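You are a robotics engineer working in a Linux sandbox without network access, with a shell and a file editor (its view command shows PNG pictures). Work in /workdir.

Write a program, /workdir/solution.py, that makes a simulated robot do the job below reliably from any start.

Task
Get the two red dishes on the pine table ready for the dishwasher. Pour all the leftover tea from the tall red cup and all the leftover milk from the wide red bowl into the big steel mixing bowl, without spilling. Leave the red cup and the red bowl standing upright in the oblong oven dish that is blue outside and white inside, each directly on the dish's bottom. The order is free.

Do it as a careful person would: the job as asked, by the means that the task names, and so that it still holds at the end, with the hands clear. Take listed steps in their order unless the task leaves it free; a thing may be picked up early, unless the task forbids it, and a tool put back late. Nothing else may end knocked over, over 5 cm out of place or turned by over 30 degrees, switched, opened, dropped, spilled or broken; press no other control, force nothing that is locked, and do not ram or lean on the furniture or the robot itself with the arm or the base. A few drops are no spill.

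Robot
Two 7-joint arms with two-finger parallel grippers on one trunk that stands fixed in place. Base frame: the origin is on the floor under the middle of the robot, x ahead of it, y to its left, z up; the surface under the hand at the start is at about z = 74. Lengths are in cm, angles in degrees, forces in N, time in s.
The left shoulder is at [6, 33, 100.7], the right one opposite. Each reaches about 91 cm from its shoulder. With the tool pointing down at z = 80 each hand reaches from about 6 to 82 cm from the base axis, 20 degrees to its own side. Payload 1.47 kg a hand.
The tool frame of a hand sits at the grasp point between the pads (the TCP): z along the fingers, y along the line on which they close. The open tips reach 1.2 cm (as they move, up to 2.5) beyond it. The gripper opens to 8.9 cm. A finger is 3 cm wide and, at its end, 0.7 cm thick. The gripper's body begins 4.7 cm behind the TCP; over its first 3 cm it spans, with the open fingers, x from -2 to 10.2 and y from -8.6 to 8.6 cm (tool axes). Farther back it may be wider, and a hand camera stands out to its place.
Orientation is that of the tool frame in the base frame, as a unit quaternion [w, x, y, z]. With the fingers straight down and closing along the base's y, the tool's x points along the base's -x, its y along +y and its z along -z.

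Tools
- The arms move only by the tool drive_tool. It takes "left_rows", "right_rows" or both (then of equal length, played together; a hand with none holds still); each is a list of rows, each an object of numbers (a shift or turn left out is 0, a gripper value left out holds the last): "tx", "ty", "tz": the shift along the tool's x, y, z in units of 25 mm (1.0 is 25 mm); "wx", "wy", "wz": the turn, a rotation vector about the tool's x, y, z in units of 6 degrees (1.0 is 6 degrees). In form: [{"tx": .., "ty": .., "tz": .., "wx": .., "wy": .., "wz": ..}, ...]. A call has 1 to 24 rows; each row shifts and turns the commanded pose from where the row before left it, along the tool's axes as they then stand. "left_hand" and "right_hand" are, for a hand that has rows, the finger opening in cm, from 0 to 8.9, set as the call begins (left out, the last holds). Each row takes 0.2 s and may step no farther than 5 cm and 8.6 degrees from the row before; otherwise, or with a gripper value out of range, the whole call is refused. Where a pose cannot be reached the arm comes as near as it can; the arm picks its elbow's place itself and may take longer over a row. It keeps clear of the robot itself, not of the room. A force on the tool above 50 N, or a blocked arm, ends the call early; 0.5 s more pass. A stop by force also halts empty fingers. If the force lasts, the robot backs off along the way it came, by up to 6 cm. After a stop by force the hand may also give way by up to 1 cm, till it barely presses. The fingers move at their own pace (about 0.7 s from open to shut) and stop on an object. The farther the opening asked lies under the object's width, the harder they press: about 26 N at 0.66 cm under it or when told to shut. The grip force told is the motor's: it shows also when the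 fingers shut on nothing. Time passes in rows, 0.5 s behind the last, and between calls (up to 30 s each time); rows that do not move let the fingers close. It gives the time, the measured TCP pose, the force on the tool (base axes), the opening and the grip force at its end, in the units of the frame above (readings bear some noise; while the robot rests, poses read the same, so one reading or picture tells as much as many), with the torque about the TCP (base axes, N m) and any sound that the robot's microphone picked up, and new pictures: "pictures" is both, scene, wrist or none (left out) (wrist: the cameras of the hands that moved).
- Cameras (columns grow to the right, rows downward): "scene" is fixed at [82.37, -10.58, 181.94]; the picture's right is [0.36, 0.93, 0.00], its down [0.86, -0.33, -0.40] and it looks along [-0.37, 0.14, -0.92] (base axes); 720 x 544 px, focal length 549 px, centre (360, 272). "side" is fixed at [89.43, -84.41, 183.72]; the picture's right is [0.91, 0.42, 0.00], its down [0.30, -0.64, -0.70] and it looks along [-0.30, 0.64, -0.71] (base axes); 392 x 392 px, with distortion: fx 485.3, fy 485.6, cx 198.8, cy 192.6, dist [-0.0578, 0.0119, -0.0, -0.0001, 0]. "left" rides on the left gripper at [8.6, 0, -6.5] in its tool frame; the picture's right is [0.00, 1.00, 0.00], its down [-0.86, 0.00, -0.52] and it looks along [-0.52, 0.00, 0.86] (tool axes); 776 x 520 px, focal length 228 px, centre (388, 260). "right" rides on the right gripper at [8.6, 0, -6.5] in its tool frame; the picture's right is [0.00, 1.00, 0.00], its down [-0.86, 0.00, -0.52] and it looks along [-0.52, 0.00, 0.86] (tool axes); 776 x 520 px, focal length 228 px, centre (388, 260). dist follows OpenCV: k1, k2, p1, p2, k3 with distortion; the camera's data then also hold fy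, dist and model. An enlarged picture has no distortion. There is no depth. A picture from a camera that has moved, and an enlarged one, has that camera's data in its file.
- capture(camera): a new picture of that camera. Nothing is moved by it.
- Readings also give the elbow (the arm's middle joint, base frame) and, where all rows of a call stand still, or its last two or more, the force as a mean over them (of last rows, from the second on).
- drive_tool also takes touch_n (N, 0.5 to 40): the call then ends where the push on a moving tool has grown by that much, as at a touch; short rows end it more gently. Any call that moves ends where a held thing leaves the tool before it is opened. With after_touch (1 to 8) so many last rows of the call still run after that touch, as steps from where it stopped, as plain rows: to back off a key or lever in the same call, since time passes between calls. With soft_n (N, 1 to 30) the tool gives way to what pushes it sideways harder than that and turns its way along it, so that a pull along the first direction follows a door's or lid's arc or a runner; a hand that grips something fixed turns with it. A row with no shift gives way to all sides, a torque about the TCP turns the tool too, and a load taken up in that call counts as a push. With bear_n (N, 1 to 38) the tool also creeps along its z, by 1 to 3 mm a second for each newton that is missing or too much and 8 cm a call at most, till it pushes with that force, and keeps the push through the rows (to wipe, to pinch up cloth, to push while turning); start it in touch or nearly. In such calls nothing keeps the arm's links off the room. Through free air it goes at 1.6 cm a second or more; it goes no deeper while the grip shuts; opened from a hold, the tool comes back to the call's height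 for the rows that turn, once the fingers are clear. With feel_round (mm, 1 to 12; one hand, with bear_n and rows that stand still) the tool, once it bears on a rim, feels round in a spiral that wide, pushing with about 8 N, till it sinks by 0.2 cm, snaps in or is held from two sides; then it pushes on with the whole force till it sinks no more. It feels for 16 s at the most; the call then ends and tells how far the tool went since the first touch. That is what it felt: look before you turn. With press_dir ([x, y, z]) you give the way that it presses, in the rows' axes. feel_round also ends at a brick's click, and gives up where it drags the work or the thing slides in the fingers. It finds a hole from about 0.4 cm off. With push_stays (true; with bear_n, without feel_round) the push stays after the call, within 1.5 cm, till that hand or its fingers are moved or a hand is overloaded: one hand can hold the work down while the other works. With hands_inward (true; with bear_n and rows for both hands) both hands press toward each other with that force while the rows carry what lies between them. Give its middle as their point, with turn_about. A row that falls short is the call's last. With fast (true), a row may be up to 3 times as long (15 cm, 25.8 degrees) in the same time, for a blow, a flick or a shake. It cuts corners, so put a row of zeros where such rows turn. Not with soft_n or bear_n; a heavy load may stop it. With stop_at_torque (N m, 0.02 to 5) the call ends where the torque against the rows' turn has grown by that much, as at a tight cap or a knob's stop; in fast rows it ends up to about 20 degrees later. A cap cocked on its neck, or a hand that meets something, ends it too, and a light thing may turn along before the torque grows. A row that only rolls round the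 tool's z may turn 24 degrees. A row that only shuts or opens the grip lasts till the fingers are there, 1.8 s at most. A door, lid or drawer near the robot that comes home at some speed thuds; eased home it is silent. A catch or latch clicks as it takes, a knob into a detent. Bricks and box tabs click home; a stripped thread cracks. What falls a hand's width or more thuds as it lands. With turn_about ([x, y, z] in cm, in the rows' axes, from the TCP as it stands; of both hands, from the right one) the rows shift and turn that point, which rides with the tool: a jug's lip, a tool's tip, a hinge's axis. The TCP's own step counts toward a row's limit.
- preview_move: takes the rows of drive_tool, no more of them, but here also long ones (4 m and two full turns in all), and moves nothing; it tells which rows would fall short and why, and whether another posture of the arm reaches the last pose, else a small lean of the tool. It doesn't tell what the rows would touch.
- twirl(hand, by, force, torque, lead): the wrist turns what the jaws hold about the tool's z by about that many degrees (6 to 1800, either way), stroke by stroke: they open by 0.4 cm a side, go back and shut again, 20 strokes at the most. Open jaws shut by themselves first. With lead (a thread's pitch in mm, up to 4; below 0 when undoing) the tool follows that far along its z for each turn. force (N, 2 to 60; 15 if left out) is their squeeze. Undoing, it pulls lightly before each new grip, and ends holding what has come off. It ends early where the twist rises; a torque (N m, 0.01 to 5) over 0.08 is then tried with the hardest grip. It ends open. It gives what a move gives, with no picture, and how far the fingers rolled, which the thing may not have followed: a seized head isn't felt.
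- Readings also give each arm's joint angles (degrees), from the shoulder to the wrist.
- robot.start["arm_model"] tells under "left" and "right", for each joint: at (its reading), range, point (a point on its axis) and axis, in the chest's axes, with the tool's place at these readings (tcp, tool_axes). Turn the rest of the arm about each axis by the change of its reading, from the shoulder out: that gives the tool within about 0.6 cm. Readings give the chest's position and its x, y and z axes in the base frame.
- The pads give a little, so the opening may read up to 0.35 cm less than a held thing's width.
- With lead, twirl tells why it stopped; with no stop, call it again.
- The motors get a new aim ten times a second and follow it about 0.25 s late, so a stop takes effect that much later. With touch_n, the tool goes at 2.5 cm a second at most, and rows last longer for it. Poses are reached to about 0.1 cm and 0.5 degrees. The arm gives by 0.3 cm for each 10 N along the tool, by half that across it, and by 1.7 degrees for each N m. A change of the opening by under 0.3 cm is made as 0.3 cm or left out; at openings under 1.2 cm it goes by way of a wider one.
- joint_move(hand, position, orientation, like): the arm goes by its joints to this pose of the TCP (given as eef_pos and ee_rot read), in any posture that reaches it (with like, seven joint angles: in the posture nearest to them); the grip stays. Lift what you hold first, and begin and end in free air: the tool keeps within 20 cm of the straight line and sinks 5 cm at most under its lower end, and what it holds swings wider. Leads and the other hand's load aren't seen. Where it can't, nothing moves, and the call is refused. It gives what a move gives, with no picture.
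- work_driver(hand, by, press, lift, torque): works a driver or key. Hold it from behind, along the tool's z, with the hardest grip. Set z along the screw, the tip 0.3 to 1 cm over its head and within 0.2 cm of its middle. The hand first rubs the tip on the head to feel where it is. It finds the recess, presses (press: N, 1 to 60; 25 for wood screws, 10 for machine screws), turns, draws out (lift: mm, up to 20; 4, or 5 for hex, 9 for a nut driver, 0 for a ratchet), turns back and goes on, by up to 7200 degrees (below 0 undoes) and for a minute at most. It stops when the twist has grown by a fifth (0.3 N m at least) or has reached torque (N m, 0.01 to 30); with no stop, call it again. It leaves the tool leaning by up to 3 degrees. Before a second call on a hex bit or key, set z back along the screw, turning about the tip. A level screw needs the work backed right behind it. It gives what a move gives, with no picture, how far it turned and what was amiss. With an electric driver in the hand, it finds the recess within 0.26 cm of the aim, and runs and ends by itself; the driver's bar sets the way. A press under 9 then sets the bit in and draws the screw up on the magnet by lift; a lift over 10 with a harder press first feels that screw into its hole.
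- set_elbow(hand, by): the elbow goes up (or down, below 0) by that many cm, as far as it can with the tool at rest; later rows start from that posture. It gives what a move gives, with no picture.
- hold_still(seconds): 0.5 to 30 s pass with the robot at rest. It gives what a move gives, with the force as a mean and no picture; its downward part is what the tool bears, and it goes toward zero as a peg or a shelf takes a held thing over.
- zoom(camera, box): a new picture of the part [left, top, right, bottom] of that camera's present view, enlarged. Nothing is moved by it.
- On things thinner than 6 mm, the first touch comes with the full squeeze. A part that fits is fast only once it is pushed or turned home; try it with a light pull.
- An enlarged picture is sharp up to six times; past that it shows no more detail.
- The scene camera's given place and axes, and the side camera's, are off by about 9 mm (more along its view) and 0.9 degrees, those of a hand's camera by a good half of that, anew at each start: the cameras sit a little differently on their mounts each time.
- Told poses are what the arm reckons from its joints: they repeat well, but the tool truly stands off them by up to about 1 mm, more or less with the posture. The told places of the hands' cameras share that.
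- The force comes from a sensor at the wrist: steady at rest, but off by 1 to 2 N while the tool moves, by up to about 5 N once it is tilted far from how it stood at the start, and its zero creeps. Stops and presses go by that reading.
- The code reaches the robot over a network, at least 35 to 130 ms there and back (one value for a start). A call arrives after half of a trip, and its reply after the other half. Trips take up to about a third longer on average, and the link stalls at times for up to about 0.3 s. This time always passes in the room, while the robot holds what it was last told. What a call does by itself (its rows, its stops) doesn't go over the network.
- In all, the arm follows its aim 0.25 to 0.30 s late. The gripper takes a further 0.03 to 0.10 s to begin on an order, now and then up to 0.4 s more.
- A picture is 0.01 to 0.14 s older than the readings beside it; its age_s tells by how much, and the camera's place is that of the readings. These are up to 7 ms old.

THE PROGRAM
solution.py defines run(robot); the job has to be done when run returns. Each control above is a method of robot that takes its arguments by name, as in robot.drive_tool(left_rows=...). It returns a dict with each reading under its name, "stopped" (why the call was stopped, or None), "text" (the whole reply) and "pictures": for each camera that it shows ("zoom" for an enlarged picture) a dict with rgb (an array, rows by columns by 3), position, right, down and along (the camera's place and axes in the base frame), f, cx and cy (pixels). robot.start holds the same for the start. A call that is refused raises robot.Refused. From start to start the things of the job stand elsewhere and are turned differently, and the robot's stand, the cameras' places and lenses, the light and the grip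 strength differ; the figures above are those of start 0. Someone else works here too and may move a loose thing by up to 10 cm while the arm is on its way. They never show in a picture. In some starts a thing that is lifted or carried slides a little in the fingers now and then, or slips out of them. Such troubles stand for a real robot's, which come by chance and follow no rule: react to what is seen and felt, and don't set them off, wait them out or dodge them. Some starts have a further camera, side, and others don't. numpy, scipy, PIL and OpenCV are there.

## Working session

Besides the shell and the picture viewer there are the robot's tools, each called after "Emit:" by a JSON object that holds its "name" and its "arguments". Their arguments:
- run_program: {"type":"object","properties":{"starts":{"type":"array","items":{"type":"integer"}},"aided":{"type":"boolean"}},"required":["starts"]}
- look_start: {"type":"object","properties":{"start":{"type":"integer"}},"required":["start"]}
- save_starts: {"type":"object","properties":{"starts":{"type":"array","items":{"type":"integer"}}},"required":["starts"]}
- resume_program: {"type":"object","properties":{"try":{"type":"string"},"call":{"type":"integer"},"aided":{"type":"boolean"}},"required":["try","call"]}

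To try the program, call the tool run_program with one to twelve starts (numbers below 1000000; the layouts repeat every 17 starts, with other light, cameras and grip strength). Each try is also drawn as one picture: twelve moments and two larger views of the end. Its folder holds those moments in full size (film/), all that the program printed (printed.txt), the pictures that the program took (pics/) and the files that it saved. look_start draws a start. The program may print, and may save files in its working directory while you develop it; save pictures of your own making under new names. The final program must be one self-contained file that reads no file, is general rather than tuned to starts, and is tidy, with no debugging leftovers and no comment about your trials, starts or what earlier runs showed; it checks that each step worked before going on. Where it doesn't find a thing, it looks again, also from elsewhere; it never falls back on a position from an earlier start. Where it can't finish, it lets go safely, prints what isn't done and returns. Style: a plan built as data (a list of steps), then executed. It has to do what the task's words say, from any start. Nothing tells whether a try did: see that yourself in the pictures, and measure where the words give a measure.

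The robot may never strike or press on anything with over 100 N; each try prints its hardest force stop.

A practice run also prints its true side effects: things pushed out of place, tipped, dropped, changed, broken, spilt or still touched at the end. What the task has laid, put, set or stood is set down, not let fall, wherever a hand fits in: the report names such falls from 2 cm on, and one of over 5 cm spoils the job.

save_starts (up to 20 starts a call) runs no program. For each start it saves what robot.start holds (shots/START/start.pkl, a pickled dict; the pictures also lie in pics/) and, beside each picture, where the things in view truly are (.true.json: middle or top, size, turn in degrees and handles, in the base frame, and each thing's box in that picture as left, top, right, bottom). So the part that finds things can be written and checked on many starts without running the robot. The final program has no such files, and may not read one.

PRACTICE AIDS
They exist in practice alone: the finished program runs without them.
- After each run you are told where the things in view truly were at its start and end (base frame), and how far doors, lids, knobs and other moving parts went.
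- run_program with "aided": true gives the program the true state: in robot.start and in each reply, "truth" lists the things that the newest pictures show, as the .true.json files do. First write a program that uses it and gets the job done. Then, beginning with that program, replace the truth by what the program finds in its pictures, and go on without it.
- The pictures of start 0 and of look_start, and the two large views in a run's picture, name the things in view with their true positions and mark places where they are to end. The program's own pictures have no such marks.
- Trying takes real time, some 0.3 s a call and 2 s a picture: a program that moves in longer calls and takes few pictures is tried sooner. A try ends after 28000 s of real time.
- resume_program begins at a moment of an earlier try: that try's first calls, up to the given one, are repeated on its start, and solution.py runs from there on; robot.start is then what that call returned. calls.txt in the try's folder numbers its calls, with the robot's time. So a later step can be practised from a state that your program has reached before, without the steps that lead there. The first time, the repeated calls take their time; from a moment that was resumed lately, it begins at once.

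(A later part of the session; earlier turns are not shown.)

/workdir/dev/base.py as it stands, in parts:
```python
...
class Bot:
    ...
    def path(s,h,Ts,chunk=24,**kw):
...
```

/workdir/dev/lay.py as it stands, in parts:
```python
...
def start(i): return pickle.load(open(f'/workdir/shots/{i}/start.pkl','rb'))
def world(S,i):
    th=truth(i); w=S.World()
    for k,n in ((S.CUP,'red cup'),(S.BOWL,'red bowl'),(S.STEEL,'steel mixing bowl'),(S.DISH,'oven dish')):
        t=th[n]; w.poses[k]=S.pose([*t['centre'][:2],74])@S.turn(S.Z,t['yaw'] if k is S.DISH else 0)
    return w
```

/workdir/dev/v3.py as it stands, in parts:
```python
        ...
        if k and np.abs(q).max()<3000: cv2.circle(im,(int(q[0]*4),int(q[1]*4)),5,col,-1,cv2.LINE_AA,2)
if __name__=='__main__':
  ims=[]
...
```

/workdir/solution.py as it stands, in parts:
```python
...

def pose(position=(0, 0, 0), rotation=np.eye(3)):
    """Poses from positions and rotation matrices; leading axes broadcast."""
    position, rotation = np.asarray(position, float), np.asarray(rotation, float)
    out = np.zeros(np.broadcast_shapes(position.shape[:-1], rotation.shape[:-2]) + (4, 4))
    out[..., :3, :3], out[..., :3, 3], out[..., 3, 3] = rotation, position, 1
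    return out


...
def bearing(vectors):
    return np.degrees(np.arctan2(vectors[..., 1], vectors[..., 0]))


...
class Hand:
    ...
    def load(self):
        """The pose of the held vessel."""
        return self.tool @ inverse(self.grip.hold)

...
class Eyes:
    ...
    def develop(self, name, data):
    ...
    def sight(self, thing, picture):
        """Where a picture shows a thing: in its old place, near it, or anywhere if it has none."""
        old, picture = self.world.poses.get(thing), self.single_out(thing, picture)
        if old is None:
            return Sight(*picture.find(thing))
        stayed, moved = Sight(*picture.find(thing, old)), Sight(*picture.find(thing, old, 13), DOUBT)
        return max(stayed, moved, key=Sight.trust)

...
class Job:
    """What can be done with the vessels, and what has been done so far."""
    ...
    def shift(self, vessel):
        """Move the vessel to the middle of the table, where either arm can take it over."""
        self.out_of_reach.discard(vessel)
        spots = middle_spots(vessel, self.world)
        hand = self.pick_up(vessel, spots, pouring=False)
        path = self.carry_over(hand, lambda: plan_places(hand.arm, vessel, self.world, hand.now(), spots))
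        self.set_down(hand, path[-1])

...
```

View /workdir/pics/v1.png

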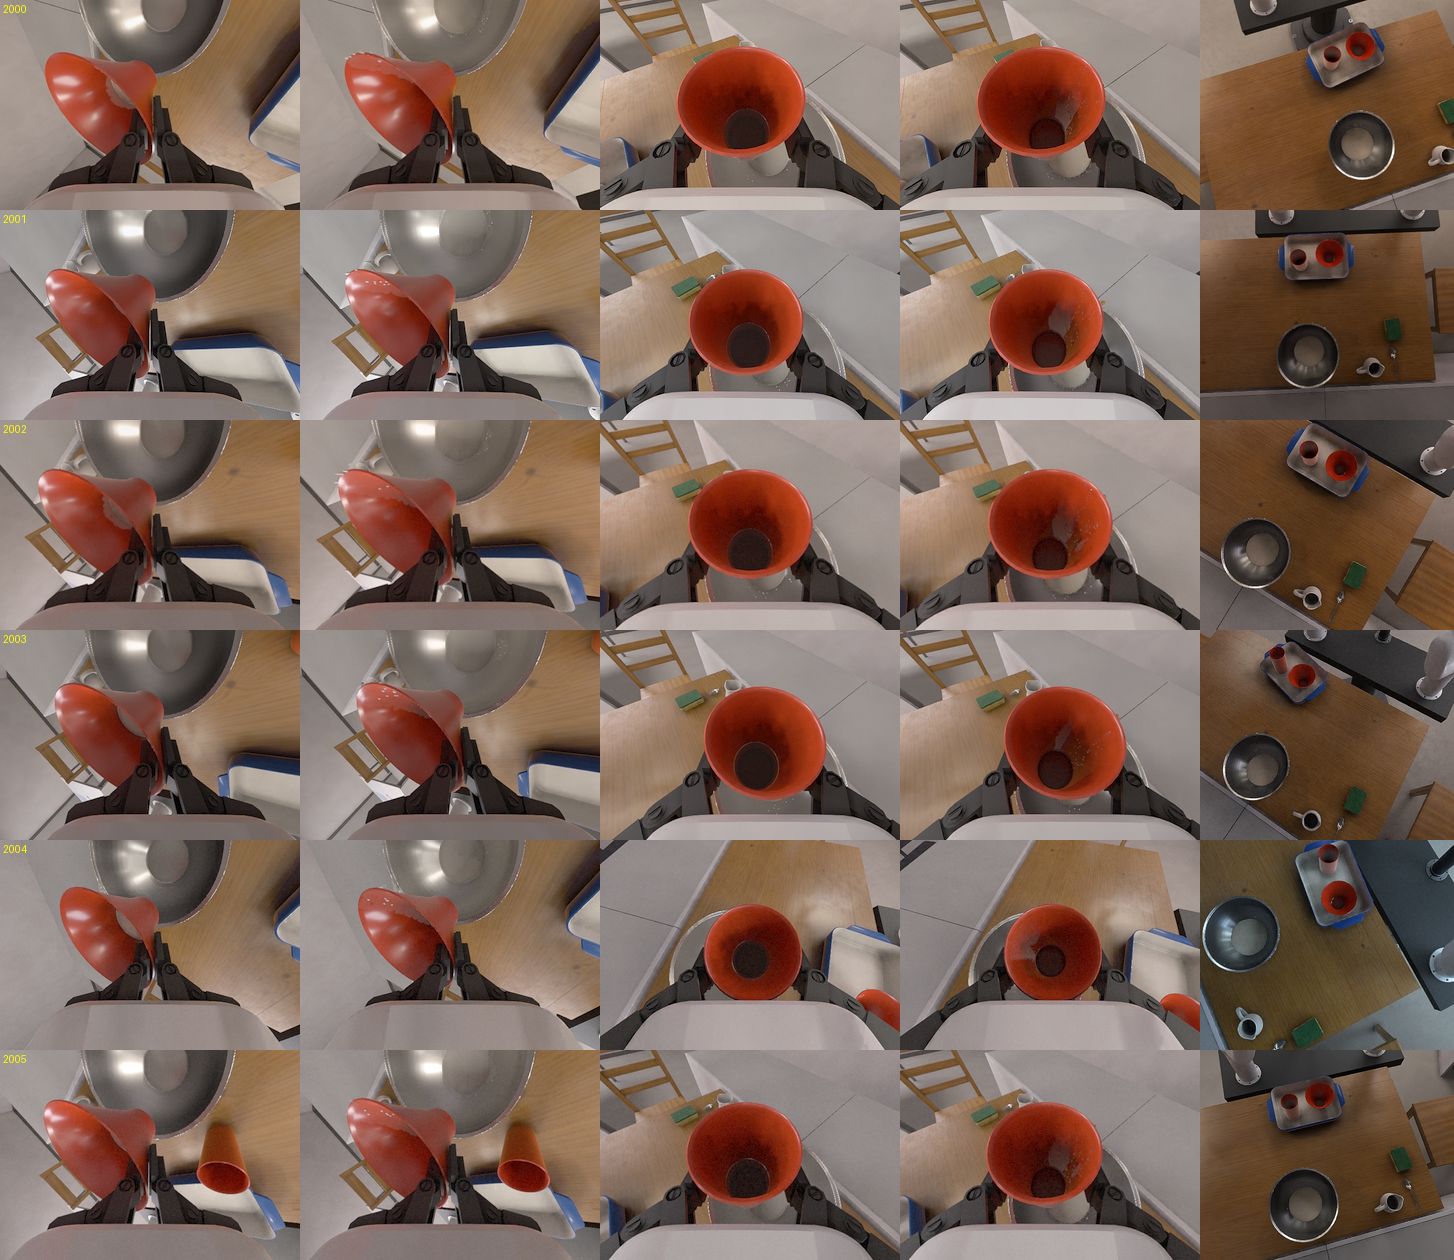

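View /workdir/pics/v2.png

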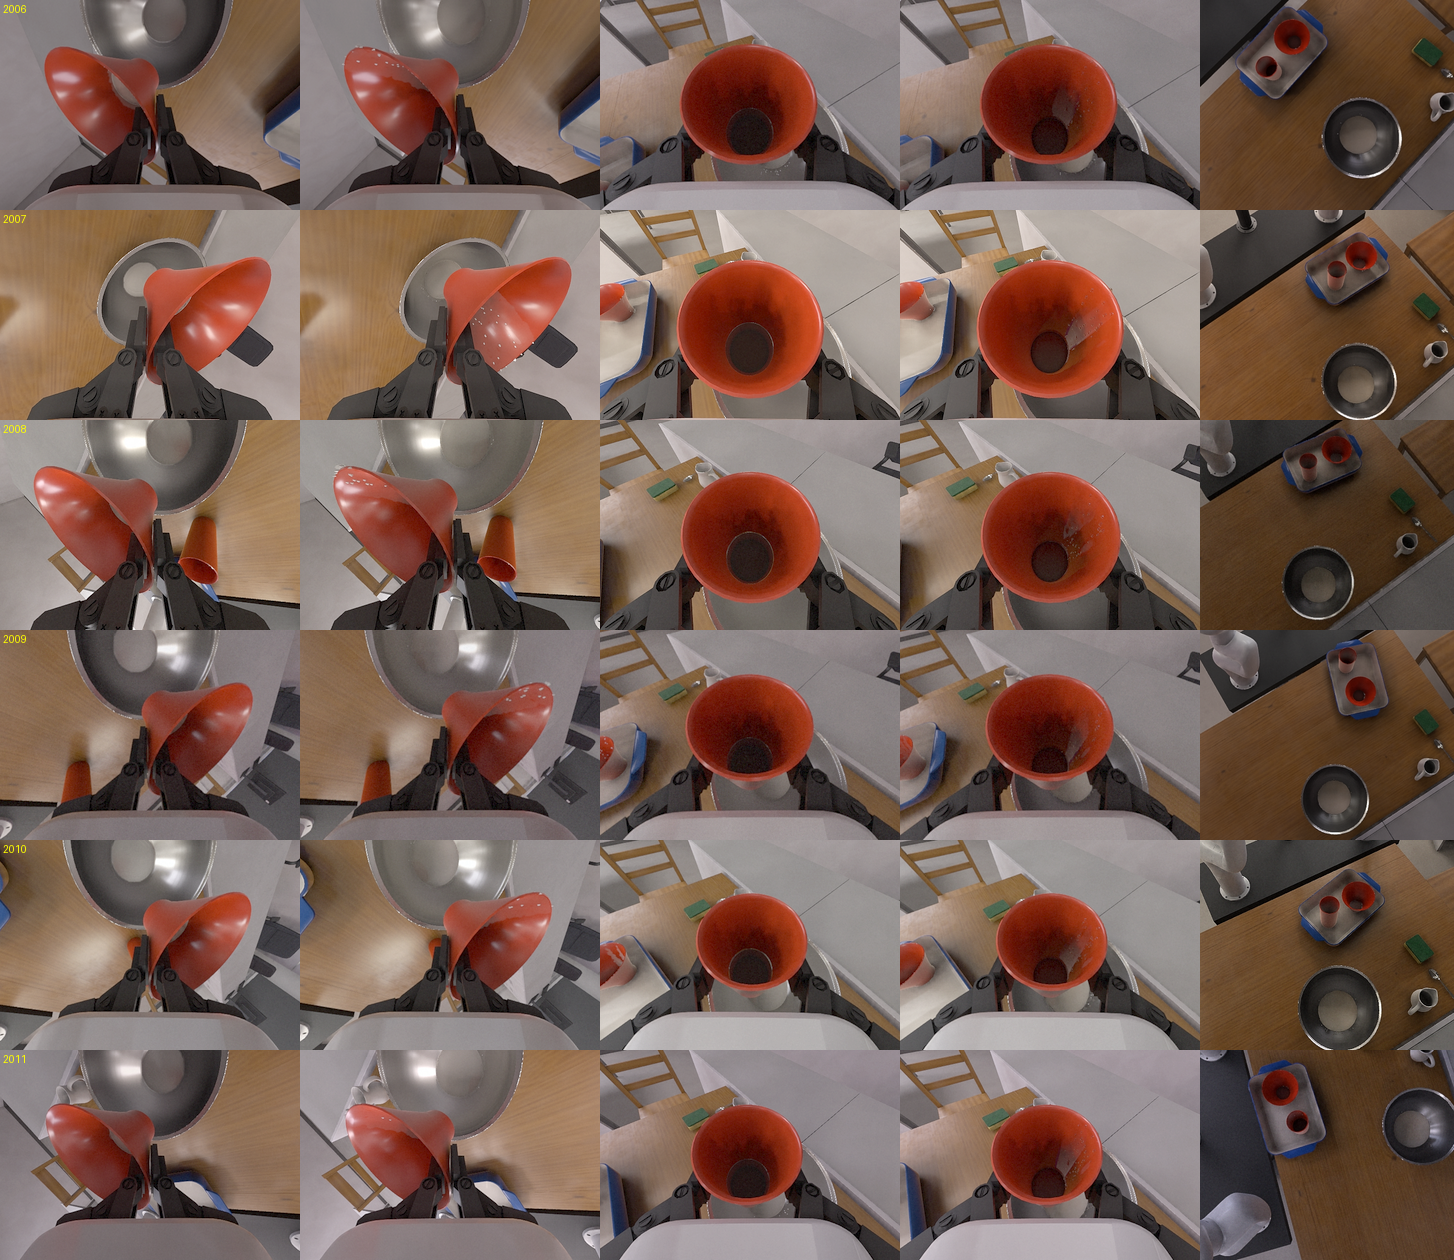

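Emit:
{"name": "run_program", "arguments": {"starts": [2012,2013,2014,2015,2016,48211,137906,290473,415038,563927,702114,918365], "aided": false}}

```text
start 2012: the program ran to its end; ended at 159 s after 87 calls; force stops 0; side effects: none; picture: runs/019_start2012/film.png
truly, at the start (base frame, cm): red cup middle [58.7, -26.8, 81.3], turned -173.0 degrees; steel mixing bowl middle [69.3, -6.6, 80.2], turned -7.0 degrees; oven dish middle [30.5, -4.4, 77.0], turned -90.0 degrees; red bowl middle [46.9, 23.8, 78.5], turned -44.0 degrees
truly, at the end (base frame, cm): red cup middle [32.7, -11.4, 81.9], turned -101.0 degrees; steel mixing bowl middle [69.3, -6.6, 80.2], turned -7.0 degrees; oven dish middle [30.5, -4.4, 77.0], turned -90.0 degrees; red bowl middle [30.3, 2.4, 79.1], turned -9.0 degrees
all done

start 2013: the program ran to its end; ended at 163 s after 88 calls; force stops 0; side effects: none; picture: runs/019_start2013/film.png
truly, at the start (base frame, cm): red cup middle [50.1, -16.7, 81.3], turned -104.0 degrees; steel mixing bowl middle [77.4, -23.9, 80.2], turned -106.0 degrees; oven dish middle [32.1, -8.5, 77.0], turned 88.0 degrees; red bowl middle [62.7, 5.9, 78.5], turned 178.0 degrees
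truly, at the end (base frame, cm): red cup middle [33.6, -15.9, 81.9], turned -74.0 degrees; steel mixing bowl middle [77.4, -23.9, 80.2], turned -106.0 degrees; oven dish middle [32.1, -8.5, 77.0], turned 88.0 degrees; red bowl middle [31.5, -1.8, 79.1], turned -139.0 degrees
all done

start 2014: the program ran to its end; ended at 165 s after 89 calls; force stops 0; side effects: none; picture: runs/019_start2014/film.png
truly, at the start (base frame, cm): red cup middle [32.3, -17.7, 81.3], turned -41.0 degrees; steel mixing bowl middle [81.1, -20.8, 80.2], turned -178.0 degrees; oven dish middle [34.1, 15.3, 77.0], turned 103.0 degrees; red bowl middle [66.0, 20.7, 78.5], turned -4.0 degrees
truly, at the end (base frame, cm): red cup middle [37.7, 8.6, 81.9], turned -22.0 degrees; steel mixing bowl middle [81.1, -20.8, 80.2], turned -178.0 degrees; oven dish middle [34.1, 15.3, 77.0], turned 103.0 degrees; red bowl middle [31.9, 21.3, 79.1], turned 61.0 degrees
all done

start 2015: the program ran to its end; ended at 156 s after 89 calls; force stops 0; side effects: none; picture: runs/019_start2015/film.png
truly, at the start (base frame, cm): red cup middle [39.1, -38.7, 81.3], turned 150.0 degrees; steel mixing bowl middle [78.4, -20.8, 80.2], turned 174.0 degrees; oven dish middle [44.9, -15.6, 77.0], turned 1.0 degrees; red bowl middle [44.6, 16.1, 78.5], turned 87.0 degrees
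truly, at the end (base frame, cm): red cup middle [37.8, -18.1, 81.9], turned 175.0 degrees; steel mixing bowl middle [78.4, -20.8, 80.2], turned 174.0 degrees; oven dish middle [44.9, -15.6, 77.0], turned 1.0 degrees; red bowl middle [51.5, -12.6, 79.1], turned 77.0 degrees
all done

start 2016: the program ran to its end; ended at 159 s after 89 calls; force stops 0; side effects: none; picture: runs/019_start2016/film.png
truly, at the start (base frame, cm): red cup middle [56.5, -43.2, 81.3], turned 173.0 degrees; steel mixing bowl middle [77.6, -18.4, 80.2], turned -89.0 degrees; oven dish middle [35.5, -16.0, 77.0], turned -90.0 degrees; red bowl middle [56.1, -3.6, 78.5], turned -176.0 degrees
truly, at the end (base frame, cm): red cup middle [37.8, -23.7, 81.9], turned -120.0 degrees; steel mixing bowl middle [77.6, -18.4, 80.2], turned -89.0 degrees; oven dish middle [35.5, -16.0, 77.0], turned -90.0 degrees; red bowl middle [35.3, -9.9, 79.1], turned -98.0 degrees
all done

start 48211: the program ran to its end; ended at 160 s after 90 calls; force stops 0; side effects: none; picture: runs/019_start48211/film.png
truly, at the start (base frame, cm): red cup middle [51.4, -22.6, 81.3], turned 101.0 degrees; steel mixing bowl middle [73.1, -19.2, 80.2], turned 96.0 degrees; oven dish middle [30.5, -8.9, 77.0], turned -90.0 degrees; red bowl middle [54.9, 8.5, 78.5], turned -9.0 degrees
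truly, at the end (base frame, cm): red cup middle [33.1, -15.8, 81.9], turned 150.0 degrees; steel mixing bowl middle [73.1, -19.2, 80.2], turned 96.0 degrees; oven dish middle [30.5, -8.9, 77.0], turned -90.0 degrees; red bowl middle [31.0, -2.2, 79.1], turned 38.0 degrees
all done

start 137906: the program ran to its end; ended at 161 s after 89 calls; force stops 0; side effects: none; picture: runs/019_start137906/film.png
truly, at the start (base frame, cm): red cup middle [49.7, -21.7, 81.3], turned 5.0 degrees; steel mixing bowl middle [74.0, -27.0, 80.2], turned -110.0 degrees; oven dish middle [31.8, 3.7, 77.0], turned -100.0 degrees; red bowl middle [62.0, 6.4, 78.5], turned 9.0 degrees
truly, at the end (base frame, cm): red cup middle [32.9, -4.0, 81.9], turned 69.0 degrees; steel mixing bowl middle [74.0, -27.0, 80.2], turned -110.0 degrees; oven dish middle [31.8, 3.7, 77.0], turned -100.0 degrees; red bowl middle [32.7, 10.1, 79.1], turned 46.0 degrees
all done

start 290473: the program ran to its end; ended at 152 s after 93 calls; force stops 0; side effects: none; picture: runs/019_start290473/film.png
truly, at the start (base frame, cm): red cup middle [75.7, -33.2, 81.3], turned 110.0 degrees; steel mixing bowl middle [81.3, -11.7, 80.2], turned 4.0 degrees; oven dish middle [43.2, -4.4, 77.0], turned -82.0 degrees; red bowl middle [64.4, 29.0, 78.5], turned 118.0 degrees
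truly, at the end (base frame, cm): red cup middle [46.4, -11.9, 81.9], turned -167.0 degrees; steel mixing bowl middle [81.3, -11.7, 80.2], turned 4.0 degrees; oven dish middle [43.2, -4.4, 77.0], turned -82.0 degrees; red bowl middle [42.3, 1.7, 79.1], turned 86.0 degrees
all done

start 415038: the program ran to its end; ended at 166 s after 95 calls; force stops 0; side effects: none; picture: runs/019_start415038/film.png
truly, at the start (base frame, cm): red cup middle [61.9, -27.2, 81.3], turned 53.0 degrees; steel mixing bowl middle [73.0, -4.4, 80.2], turned 103.0 degrees; oven dish middle [32.4, -2.4, 77.0], turned 93.0 degrees; red bowl middle [71.9, 20.6, 78.5], turned -98.0 degrees
truly, at the end (base frame, cm): red cup middle [34.9, -9.4, 81.9], turned 126.0 degrees; steel mixing bowl middle [73.0, -4.4, 80.2], turned 103.0 degrees; oven dish middle [32.4, -2.4, 77.0], turned 93.0 degrees; red bowl middle [32.0, 4.3, 79.1], turned -51.0 degrees
all done

start 563927: the program ran to its end; ended at 170 s after 89 calls; force stops 0; side effects: none; picture: runs/019_start563927/film.png
truly, at the start (base frame, cm): red cup middle [34.1, -40.5, 81.3], turned 22.0 degrees; steel mixing bowl middle [71.5, -26.6, 80.2], turned -74.0 degrees; oven dish middle [34.5, 7.9, 77.0], turned 161.0 degrees; red bowl middle [63.2, 0.8, 78.5], turned 91.0 degrees
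truly, at the end (base frame, cm): red cup middle [26.8, 7.9, 81.9], turned 51.0 degrees; steel mixing bowl middle [71.5, -26.6, 80.2], turned -74.0 degrees; oven dish middle [34.5, 7.9, 77.0], turned 161.0 degrees; red bowl middle [40.9, 5.6, 79.1], turned 93.0 degrees
all done

start 702114: the program ran to its end; ended at 160 s after 92 calls; force stops 0; side effects: none; picture: runs/019_start702114/film.png
truly, at the start (base frame, cm): red cup middle [68.8, -34.4, 81.3], turned -150.0 degrees; steel mixing bowl middle [80.4, -13.2, 80.2], turned -86.0 degrees; oven dish middle [34.4, -27.1, 77.0], turned 74.0 degrees; red bowl middle [47.9, 25.1, 78.5], turned 165.0 degrees
truly, at the end (base frame, cm): red cup middle [34.7, -34.5, 81.9], turned -131.0 degrees; steel mixing bowl middle [80.4, -13.2, 80.2], turned -86.0 degrees; oven dish middle [34.4, -27.1, 77.0], turned 74.0 degrees; red bowl middle [35.9, -20.6, 79.1], turned -173.0 degrees
all done

start 918365: the program ran to its end; ended at 178 s after 105 calls; force stops 0; side effects: none; picture: runs/019_start918365/film.png
truly, at the start (base frame, cm): red cup middle [32.3, -17.7, 81.3], turned -41.0 degrees; steel mixing bowl middle [81.1, -20.8, 80.2], turned -178.0 degrees; oven dish middle [34.1, 15.3, 77.0], turned 103.0 degrees; red bowl middle [66.0, 20.7, 78.5], turned -4.0 degrees
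truly, at the end (base frame, cm): red cup middle [33.8, 8.7, 81.9], turned -38.0 degrees; steel mixing bowl middle [81.1, -20.8, 80.2], turned -178.0 degrees; oven dish middle [34.1, 15.3, 77.0], turned 103.0 degrees; red bowl middle [32.3, 21.9, 79.1], turned 61.0 degrees
all done
```

```bash
cd /workdir; python dev/endcheck.py 019 0 6 pics/v1.png; python dev/endcheck.py 019 6 12 pics/v2.png; awk '{printf "%s:%s:%s ", $1,$2,$4}' runs/019_start918365/calls.txt; echo; ls runs/019_start918365/pics/*.png | xargs -n1 basename | tr '\n' ' '
```

```text
1:6.2:capture 2:6.8:capture 3:15.5:joint_move 4:20.3:joint_move 5:20.4:preview_move 6:21.9:drive_tool 7:21.9:capture 8:22.4:capture 9:22.7:capture 10:25.9:drive_tool 11:26.0:capture 12:28.1:drive_tool 13:28.2:capture 14:29.9:drive_tool 15:32.7:drive_tool 16:32.8:capture 17:34.1:preview_move 18:38.9:drive_tool 19:39.0:capture 20:39.6:capture 21:39.8:capture 22:41.0:preview_move 23:41.8:drive_tool 24:41.9:capture 25:42.5:capture 26:42.7:capture 27:48.3:drive_tool 28:49.6:drive_tool 29:49.7:capture 30:54.2:drive_tool 31:54.3:capture 32:57.5:drive_tool 33:57.6:capture 34:58.6:drive_tool 35:58.7:capture 36:60.9:hold_still 37:63.0:hold_still 38:63.1:capture 39:68.7:drive_tool 40:71.1:drive_tool 41:71.2:capture 42:71.5:preview_move 43:77.0:drive_tool 44:78.6:drive_tool 45:78.7:capture 46:79.2:capture 47:79.5:capture 48:79.8:preview_move 49:80.7:drive_tool 50:80.8:capture 51:81.2:capture 52:81.6:capture 53:88.5:drive_tool 54:92.2:drive_tool 55:92.3:capture 56:93.9:drive_tool 57:97.5:drive_tool 58:97.6:capture 59:97.9:capture 60:98.4:capture 61:107.5:joint_move 62:107.6:preview_move 63:109.1:drive_tool 64:109.2:capture 65:109.7:capture 66:109.9:capture 67:112.9:drive_tool 68:113.0:capture 69:115.0:drive_tool 70:115.1:capture 71:117.3:drive_tool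 72:120.1:drive_tool 73:120.2:capture 74:120.9:preview_move 75:126.2:drive_tool 76:126.3:capture 77:126.8:capture 78:130.3:drive_tool 79:130.4:capture 80:134.4:drive_tool 81:134.5:capture 82:138.5:drive_tool 83:138.6:capture 84:139.6:drive_tool 85:139.7:capture 86:141.9:hold_still 87:144.0:hold_still 88:144.1:capture 89:149.8:drive_tool 90:149.9:capture 91:150.2:preview_move 92:155.7:drive_tool 93:156.7:drive_tool 94:156.8:capture 95:157.3:capture 96:157.6:capture 97:164.6:drive_tool 98:167.8:drive_tool 99:167.9:capture 100:169.3:drive_tool 101:173.0:drive_tool 102:173.1:capture 103:177.3:joint_move 104:177.4:capture 105:177.9:capture 
000_left.png 000_right.png 000_scene.png 000_side.png 001_scene.png 002_side.png 009_scene.png 010_side.png 011_right.png 013_right.png 016_right.png 019_right.png 023_scene.png 024_side.png 025_right.png 028_scene.png 029_side.png 030_right.png 034_right.png 037_right.png 039_right.png 041_right.png 045_right.png 049_right.png 054_scene.png 055_side.png 056_right.png 059_scene.png 060_side.png 061_right.png 065_right.png 069_right.png 070_scene.png 071_side.png 076_scene.png 077_side.png 078_right.png 080_right.png 083_right.png 086_right.png 090_scene.png 091_right.png 093_right.png 096_right.png 098_right.png 100_right.png 104_right.png 107_right.png 111_scene.png 112_side.png 113_right.png 117_right.png 120_right.png 123_scene.png 124_side.png 
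```

View /workdir/runs/019_start918365/film.png

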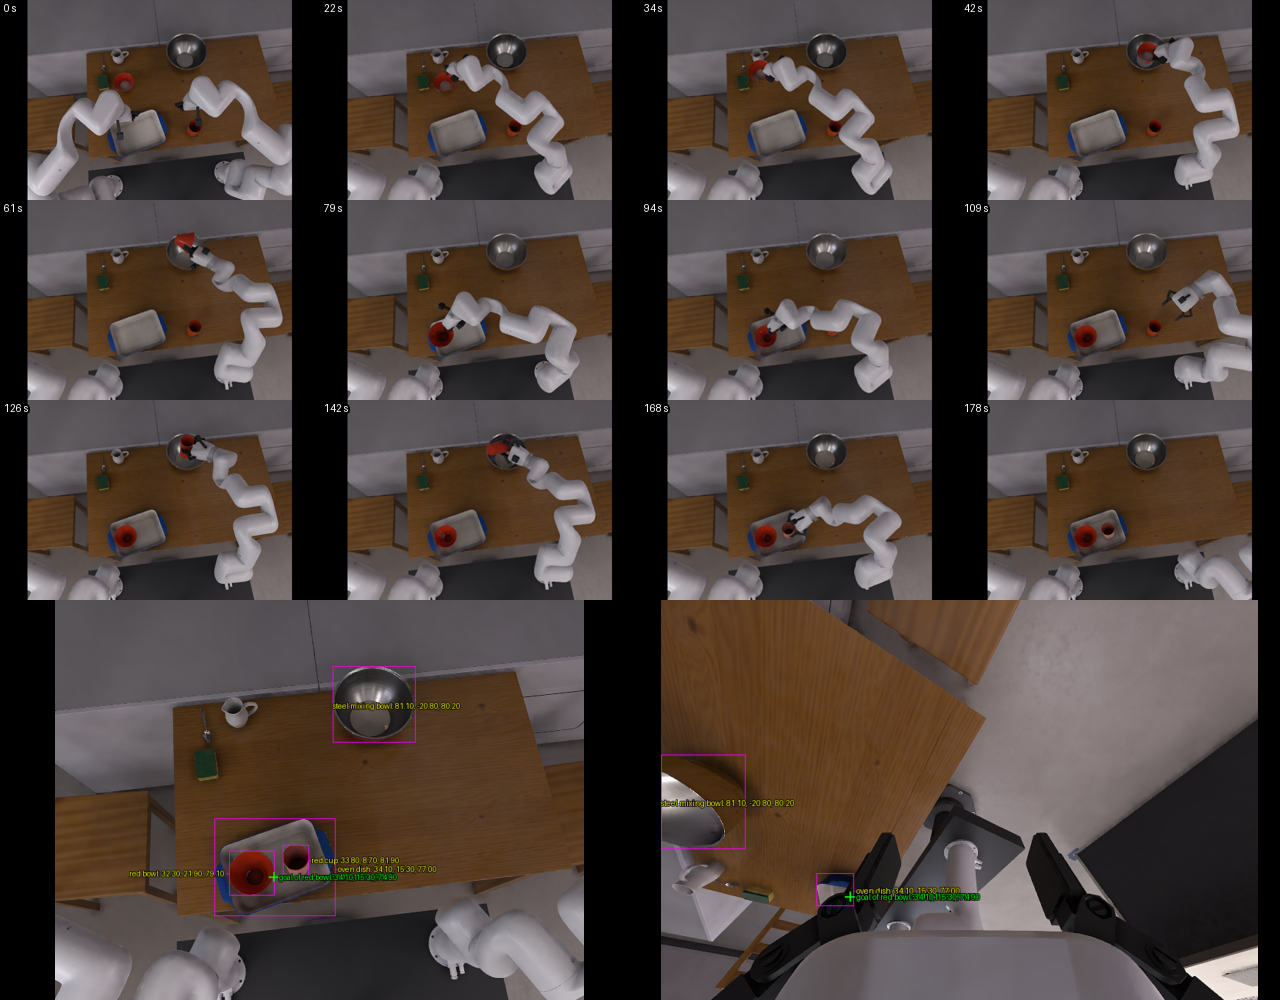

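View /workdir/pics/v1.png

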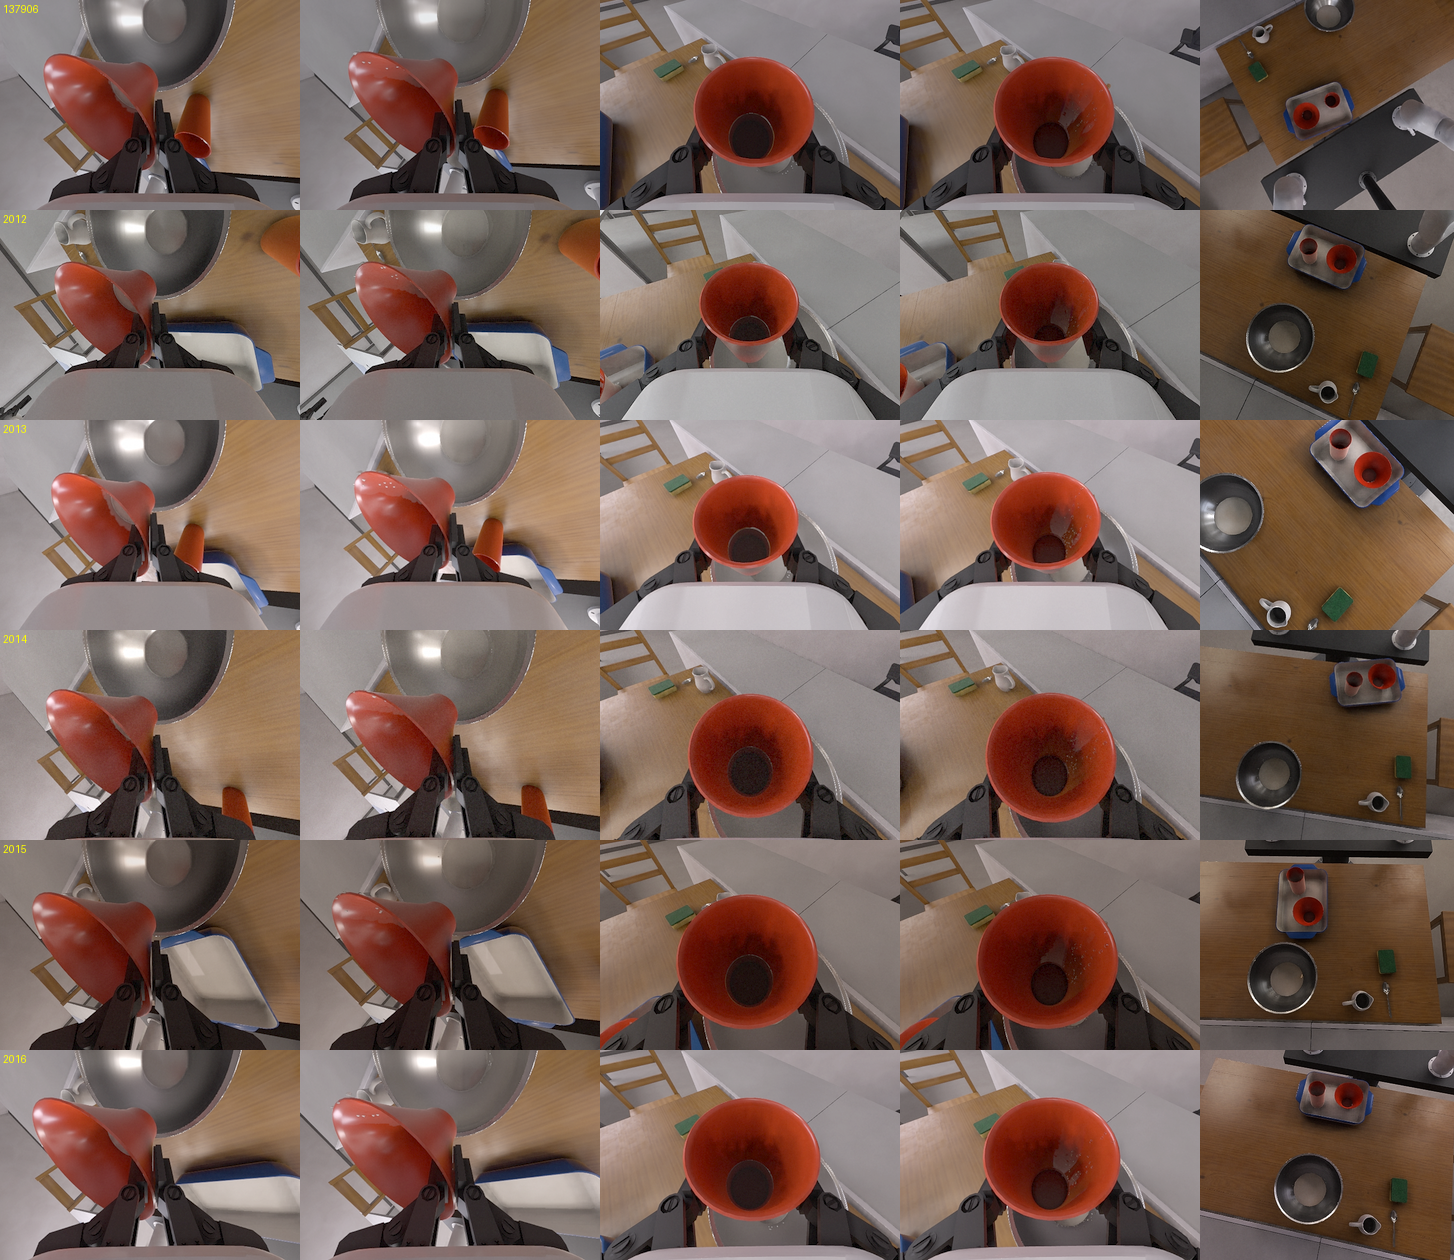

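View /workdir/pics/v2.png

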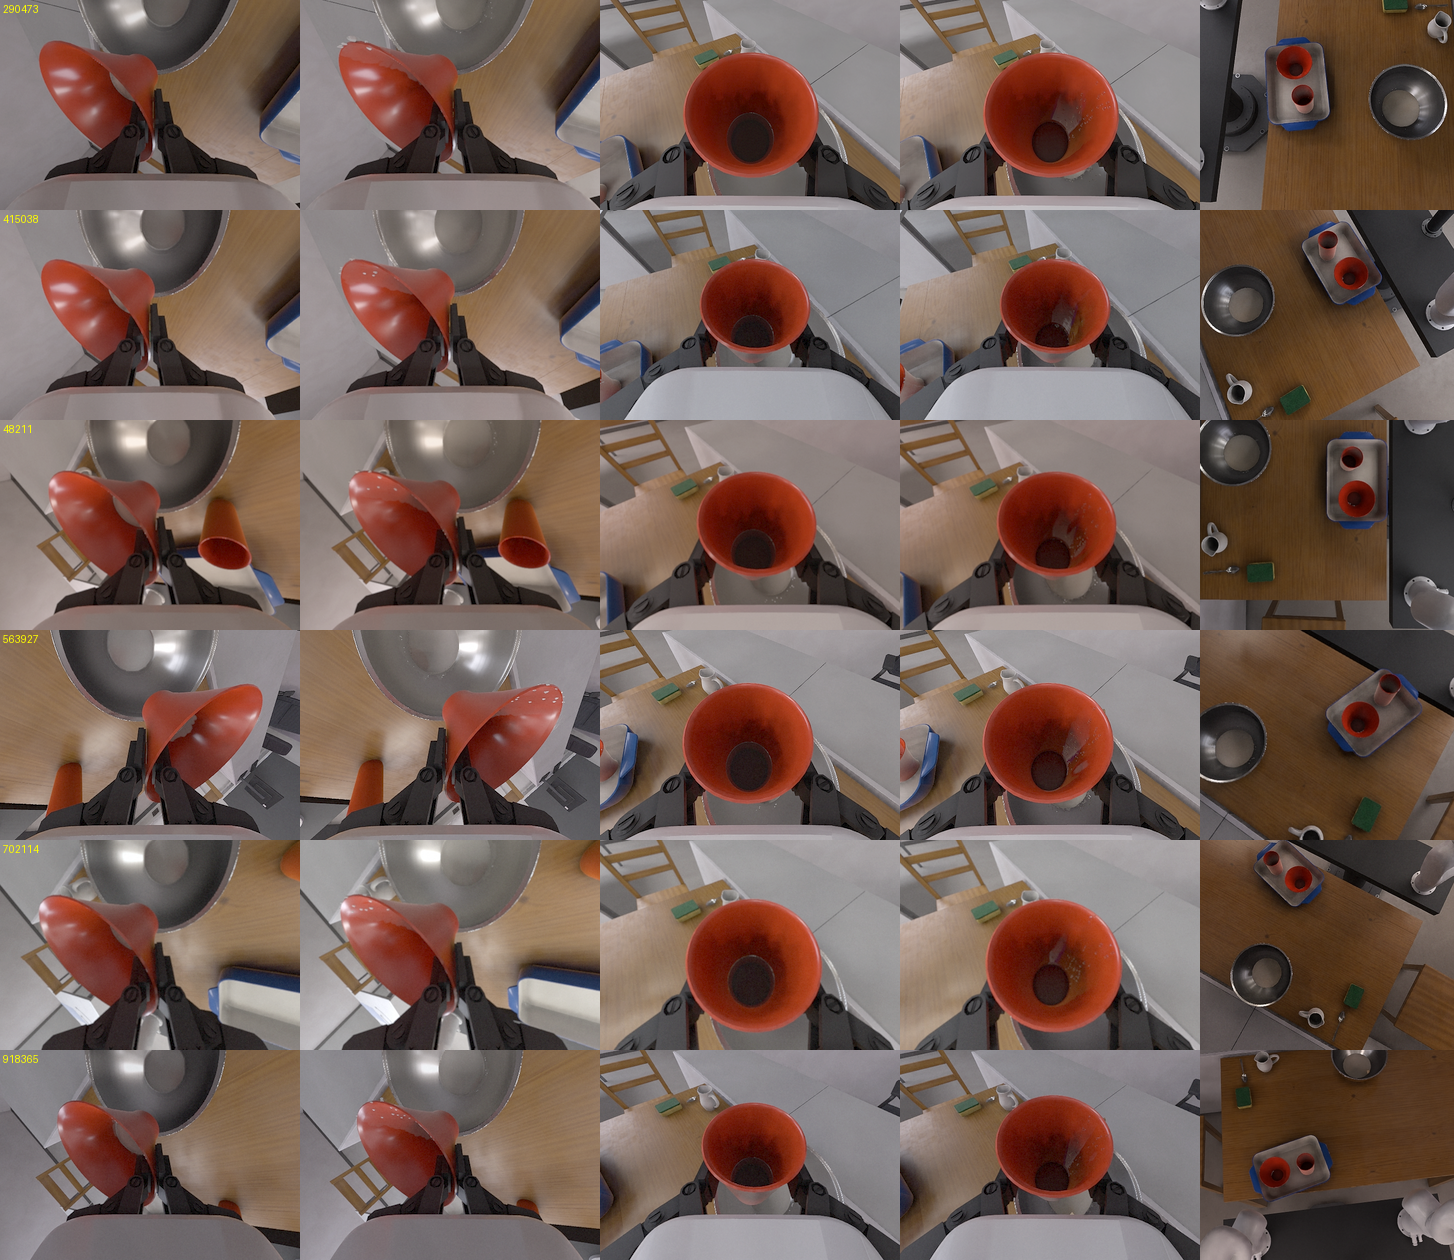

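Emit:
{"name": "save_starts", "arguments": {"starts": [918365,137906,31337,77421,100003,154876,203391,245110,318842,366057,402219,457783,509126,588340,634971,671205,745698,803314,867452,954029]}}

```text
shots/918365: start.pkl, pics/000_scene.true.json, pics/000_right.true.json, pics/000_left.true.json, pics/000_side.true.json
shots/137906: start.pkl, pics/000_scene.true.json, pics/000_right.true.json, pics/000_left.true.json, pics/000_side.true.json
shots/31337: start.pkl, pics/000_scene.true.json, pics/000_right.true.json, pics/000_left.true.json, pics/000_side.true.json
shots/77421: start.pkl, pics/000_scene.true.json, pics/000_right.true.json, pics/000_left.true.json, pics/000_side.true.json
shots/100003: start.pkl, pics/000_scene.true.json, pics/000_right.true.json, pics/000_left.true.json, pics/000_side.true.json
shots/154876: start.pkl, pics/000_scene.true.json, pics/000_right.true.json, pics/000_left.true.json, pics/000_side.true.json
shots/203391: start.pkl, pics/000_scene.true.json, pics/000_right.true.json, pics/000_left.true.json, pics/000_side.true.json
shots/245110: start.pkl, pics/000_scene.true.json, pics/000_right.true.json, pics/000_left.true.json, pics/000_side.true.json
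shots/318842: start.pkl, pics/000_scene.true.json, pics/000_right.true.json, pics/000_left.true.json, pics/000_side.true.json
shots/366057: start.pkl, pics/000_scene.true.json, pics/000_right.true.json, pics/000_left.true.json, pics/000_side.true.json
shots/402219: start.pkl, pics/000_scene.true.json, pics/000_right.true.json, pics/000_left.true.json, pics/000_side.true.json
shots/457783: start.pkl, pics/000_scene.true.json, pics/000_right.true.json, pics/000_left.true.json, pics/000_side.true.json
shots/509126: start.pkl, pics/000_scene.true.json, pics/000_right.true.json, pics/000_left.true.json, pics/000_side.true.json
shots/588340: start.pkl, pics/000_scene.true.json, pics/000_right.true.json, pics/000_left.true.json, pics/000_side.true.json
shots/634971: start.pkl, pics/000_scene.true.json, pics/000_right.true.json, pics/000_left.true.json, pics/000_side.true.json
shots/671205: start.pkl, pics/000_scene.true.json, pics/000_right.true.json, pics/000_left.true.json, pics/000_side.true.json
shots/745698: start.pkl, pics/000_scene.true.json, pics/000_right.true.json, pics/000_left.true.json, pics/000_side.true.json
shots/803314: start.pkl, pics/000_scene.true.json, pics/000_right.true.json, pics/000_left.true.json, pics/000_side.true.json
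shots/867452: start.pkl, pics/000_scene.true.json, pics/000_right.true.json, pics/000_left.true.json, pics/000_side.true.json
shots/954029: start.pkl, pics/000_scene.true.json, pics/000_right.true.json, pics/000_left.true.json, pics/000_side.true.json
```

```bash
cd /workdir && ls dev src; ls shots | wc -l; ls shots/0 shots/0/pics; cat shots/0/pics/000_scene.true.json | head -c 900
```

```text
dev:
a1.py
a2.py
aided_job.py
base.py
build.py
col.py
e1.py
e2.py
e3.py
e4.py
endcheck.py
fault.py
fing.py
g.py
gap.py
kin.py
lay.py
milk.py
mkfault.py
mont.py
p1.py
p2.py
p3.py
p4.py
prof.py
s.py
sl.py
slides.py
src_before_relay
tail.py
v1.py
v2.py
v2s.py
v3.py
v4.py
v5.py
v6.py
v7.py
v8.py

src:
10_geometry.py
20_planning.py
30_vision.py
40_hands.py
45_eyes.py
50_job.py
57
shots/0:
clutter.pkl
pics
start.pkl

shots/0/pics:
000_left.json
000_left.png
000_left.true.json
000_right.json
000_right.png
000_right.true.json
000_scene.json
000_scene.png
000_scene.true.json
000_side.json
000_side.png
000_side.true.json
{"time_s": 0.0, "things": [{"name": "red cup", "centre": [61.9, -27.2, 81.3], "size": [7.2, 7.1, 14.6], "yaw": 53.0, "tilt": 0, "foot_top_z": [74.0, 88.6], "box": [208, 410, 263, 460]}, {"name": "steel mixing bowl", "centre": [73.0, -4.4, 80.2], "size": [26.0, 25.6, 12.5], "yaw": 103.0, "tilt": 0, "foot_top_z": [74.0, 86.5], "box": [305, 370, 462, 533]}, {"name": "oven dish", "centre": [32.4, -2.4, 77.0], "size": [35.0, 22.0, 6.0], "yaw": 93.0, "tilt": 0, "foot_top_z": [74.0, 80.0], "handles": [[33.2, -19.1, 79.6], [31.6, 14.3, 79.6]], "box": [230, 192, 402, 327]}, {"name": "red bowl", "centre": [71.9, 20.6, 78.5], "size": [12.8, 12.5, 8.9], "yaw": -98.0, "tilt": 0, "foot_top_z": [74.0, 82.9], "box": [474, 356, 545, 427]}]}
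```

```bash
cd /workdir && nproc; cat > dev/begin.py <<'EOF'
"""First sightings against the truth: per fixed camera (after its shift) and as merged."""
import sys, glob, json, pickle, numpy as np
from multiprocessing import Pool
sys.path.insert(0, '.')
import solution as S
NAMES = {'red cup': S.CUP, 'red bowl': S.BOWL, 'steel mixing bowl': S.STEEL, 'oven dish': S.DISH}
class R:
    Refused = RuntimeError
def truth(n):
    out = {}
    for f in glob.glob(f'shots/{n}/pics/*.true.json'):
        for t in json.load(open(f))['things']:
            if t['name'] in NAMES: out[NAMES[t['name']]] = t
    return out
def err(thing, at, t):
    e = np.hypot(*(at[:2, 3] - t['centre'][:2]))
    a = (S.bearing(at[:3, 0]) - t['yaw'] + 90) % 180 - 90 if thing is S.DISH else 0
    return e, a
def one(n):
    r = R(); r.start = pickle.load(open(f'shots/{n}/start.pkl', 'rb'))
    job = S.Job(r); T = truth(n)
    sc = r.start['pictures']['scene']['position']
    line = f"{n:>7} cam({sc[0]:4.0f},{sc[1]:4.0f}) " + ''.join('M' if job.eyes.cameras[h].mount_known else '-' for h in ('left', 'right'))
    worst = 0
    for thing in S.THINGS:
        if thing not in job.world.poses: line += '  ' + thing.name.split()[-1 if thing.colour == 'red' else 0][:2] + ' none'; continue
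        e, a = err(thing, job.world.poses[thing], T[thing]); worst = max(worst, e, abs(a) / 3)
        line += f"  {e:4.1f}" + (f"/{a:3.0f}" if thing is S.DISH else '')
    for name in job.eyes.fixed:
        p = job.eyes.develop(name, r.start['pictures'][name])
        line += f" | {name[:2]} sh{np.hypot(*job.eyes.cameras[name].shift[:2]):3.1f}"
        for thing in S.THINGS:
            s = job.eyes.sight(thing, p)
            line += f" {err(thing, s.at, T[thing])[0]:4.1f}({s.support:.2f})".replace('(0.', '(.')
    return line + f" cl{len(job.world.clutter)}" + (' !!' if worst > 1.5 else '')
if __name__ == '__main__':
    starts = [int(a) for a in sys.argv[1:]] or sorted(int(d.split('/')[1]) for d in glob.glob('shots/*') if int(d.split('/')[1]) > 100)
    with Pool(4) as p:
        for l in p.imap(one, starts): print(l)
EOF
OMP_NUM_THREADS=1 OPENBLAS_NUM_THREADS=1 python dev/begin.py
```

```text
2
  31337 cam(  64,  -0) MM   0.3   0.5/ -0   0.5   0.7 | sc sh0.7  0.3(.86)  0.5(.91)  0.4(.74)  0.7(.90) | si sh1.0  0.1(.85)  0.4(.69)  0.0(.95)  0.2(.95) cl2
  77421 cam(  65, -16) MM   0.1   0.4/  0   0.4   0.4 | sc sh0.8  0.1(.93)  0.4(.79)  0.3(.85)  0.4(.95) | si sh0.2  0.8(.81)  0.3(.70)  0.4(.93)  0.7(.96) cl2
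 100003 cam(  60, -41) MM   0.6   0.2/  1   0.5   0.7 | sc sh2.2  0.6(.80)  0.2(.78)  0.5(.87)  0.7(.93) | si sh2.2  0.6(.49)  0.5(.86)  0.6(.94)  0.4(.74) cl2
 137906 cam(  33,   2) MM   0.5   0.1/  1   0.5   0.2 | sc sh1.4  0.5(.68)  0.1(.69)  0.6(.88)  0.2(.93) | si sh1.5  0.7(.82)  0.1(.68)  0.3(.92)  0.3(.95) cl2
 154876 cam(  66,  -2) MM   0.5   0.7/  1   0.7   0.2 | sc sh0.3  0.5(.95)  0.7(.93)  0.9(.84)  0.2(.94) | si sh0.6  1.0(.66)  0.8(.67)  1.3(.91)  0.7(.93) cl3
 203391 cam(  54, -24) MM   0.2   0.1/ -0   0.2   0.2 | sc sh0.8  0.2(.95)  0.1(.77)  0.2(.77)  0.3(.94) | si sh2.3  0.4(.94)  0.2(.83)  0.1(.89)  0.5(.96) cl2
 245110 cam(  57, -43) MM   0.3   0.2/ -0   0.3   0.4 | sc sh1.0  0.3(.94)  0.2(.82)  0.3(.68)  0.5(.85) | si sh1.6  0.4(.93)  0.2(.65)  0.1(.89)  0.6(.95) cl2
 318842 cam(  66,  -0) MM   0.1   0.3/  0   0.2   0.1 | sc sh2.4  0.1(.88)  0.2(.78)  0.2(.81)  0.1(.75) | si sh2.4  0.7(.76)  0.1(.34)  0.4(.94)  0.1(.91) cl2
 366057 cam(  88,  12) MM   0.3   0.3/  0   0.4   0.3 | sc sh1.4  0.3(.84)  0.3(.93)  0.2(.84)  0.3(.94) | si sh0.6  0.1(.72)  0.3(.70)  0.5(.93)  0.2(.94) cl2
 402219 cam(  67, -36) MM   0.6   0.2/ -1   0.5   0.3 | sc sh1.1  0.6(.83)  0.2(.86)  0.5(.73)  0.3(.90) | si sh0.4  0.4(.80)  0.3(.67)  0.3(.92)  0.3(.95) cl2
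 457783 cam(  64,  -8) MM   0.4   0.4/ -1   0.5   0.3 | sc sh2.2  0.2(.59)  0.3(.72)  0.5(.91)  0.3(.77) | si sh1.3  0.4(.94)  0.3(.46)  0.4(.91)  0.4(.85) cl2
 509126 cam(  61, -14) MM   0.1   0.2/ -0   0.3   0.2 | sc sh0.1  0.1(.85)  0.2(.71)  0.3(.75)  0.2(.93) | si sh0.9  0.5(.71)  0.0(.66)  0.6(.72)  0.4(.95) cl2
 588340 cam(  69,  -8) MM   0.3   0.2/ -0   0.1   0.4 | sc sh2.0  0.3(.79)  0.3(.79)  0.1(.84)  0.4(.94) | si sh0.3  0.2(.85)  0.4(.67)  0.3(.79)  0.1(.95) cl2
 634971 cam(  70, -39) MM   0.3   0.1/ -0   0.5   0.4 | sc sh0.1  0.4(.65)  0.1(.65)  0.5(.85)  0.4(.94) | si sh0.5  0.5(.53)  0.1(.69)  0.6(.94)  0.3(.93) cl2
 671205 cam(  89,  12) MM   0.9   0.4/ -1   1.2   1.0 | sc sh2.4  0.9(.94)  0.4(.73)  0.9(.80)  1.0(.95) | si sh0.8  0.8(.89)  0.6(.51)  0.2(.92)  0.9(.87) cl1
 745698 cam(  74, -28) MM   0.2   0.4/ -0   0.3   0.4 | sc sh1.6  0.2(.96)  0.4(.65)  0.3(.80)  0.4(.93) | si sh0.2  0.5(.75)  0.2(.77)  0.3(.91)  0.3(.93) cl2
 803314 cam(  69, -10) MM   0.3   0.5/ -1   0.4   0.4 | sc sh1.1  0.3(.73)  0.5(.82)  0.3(.85)  0.4(.94) | si sh1.2  0.5(.85)  0.6(.59)  0.5(.95)  0.2(.96) cl3
 867452 cam(  61, -29) MM   0.1   0.3/ -0   0.3   0.3 | sc sh1.0  0.1(.87)  0.3(.76)  0.3(.71)  0.3(.89) | si sh0.1  0.2(.72)  0.3(.58)  0.2(.90)  0.2(.94) cl2
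 918365 cam(   8,   4) MM   0.4   0.2/ -0   0.8   0.1 | sc sh4.3  1.7(.50)  1.6(.65)  0.8(.80)  2.1(.65) | si sh1.4  0.4(.70)  0.3(.66)  0.5(.92)  0.1(.78) cl3
 954029 cam(  75,  14) MM   0.1   0.4/ -0   0.4   0.5 | sc sh0.6  0.1(.92)  0.4(.94)  0.4(.79)  0.5(.93) | si sh1.0  0.2(.94)  0.4(.74)  0.5(.92)  0.4(.93) cl3
```

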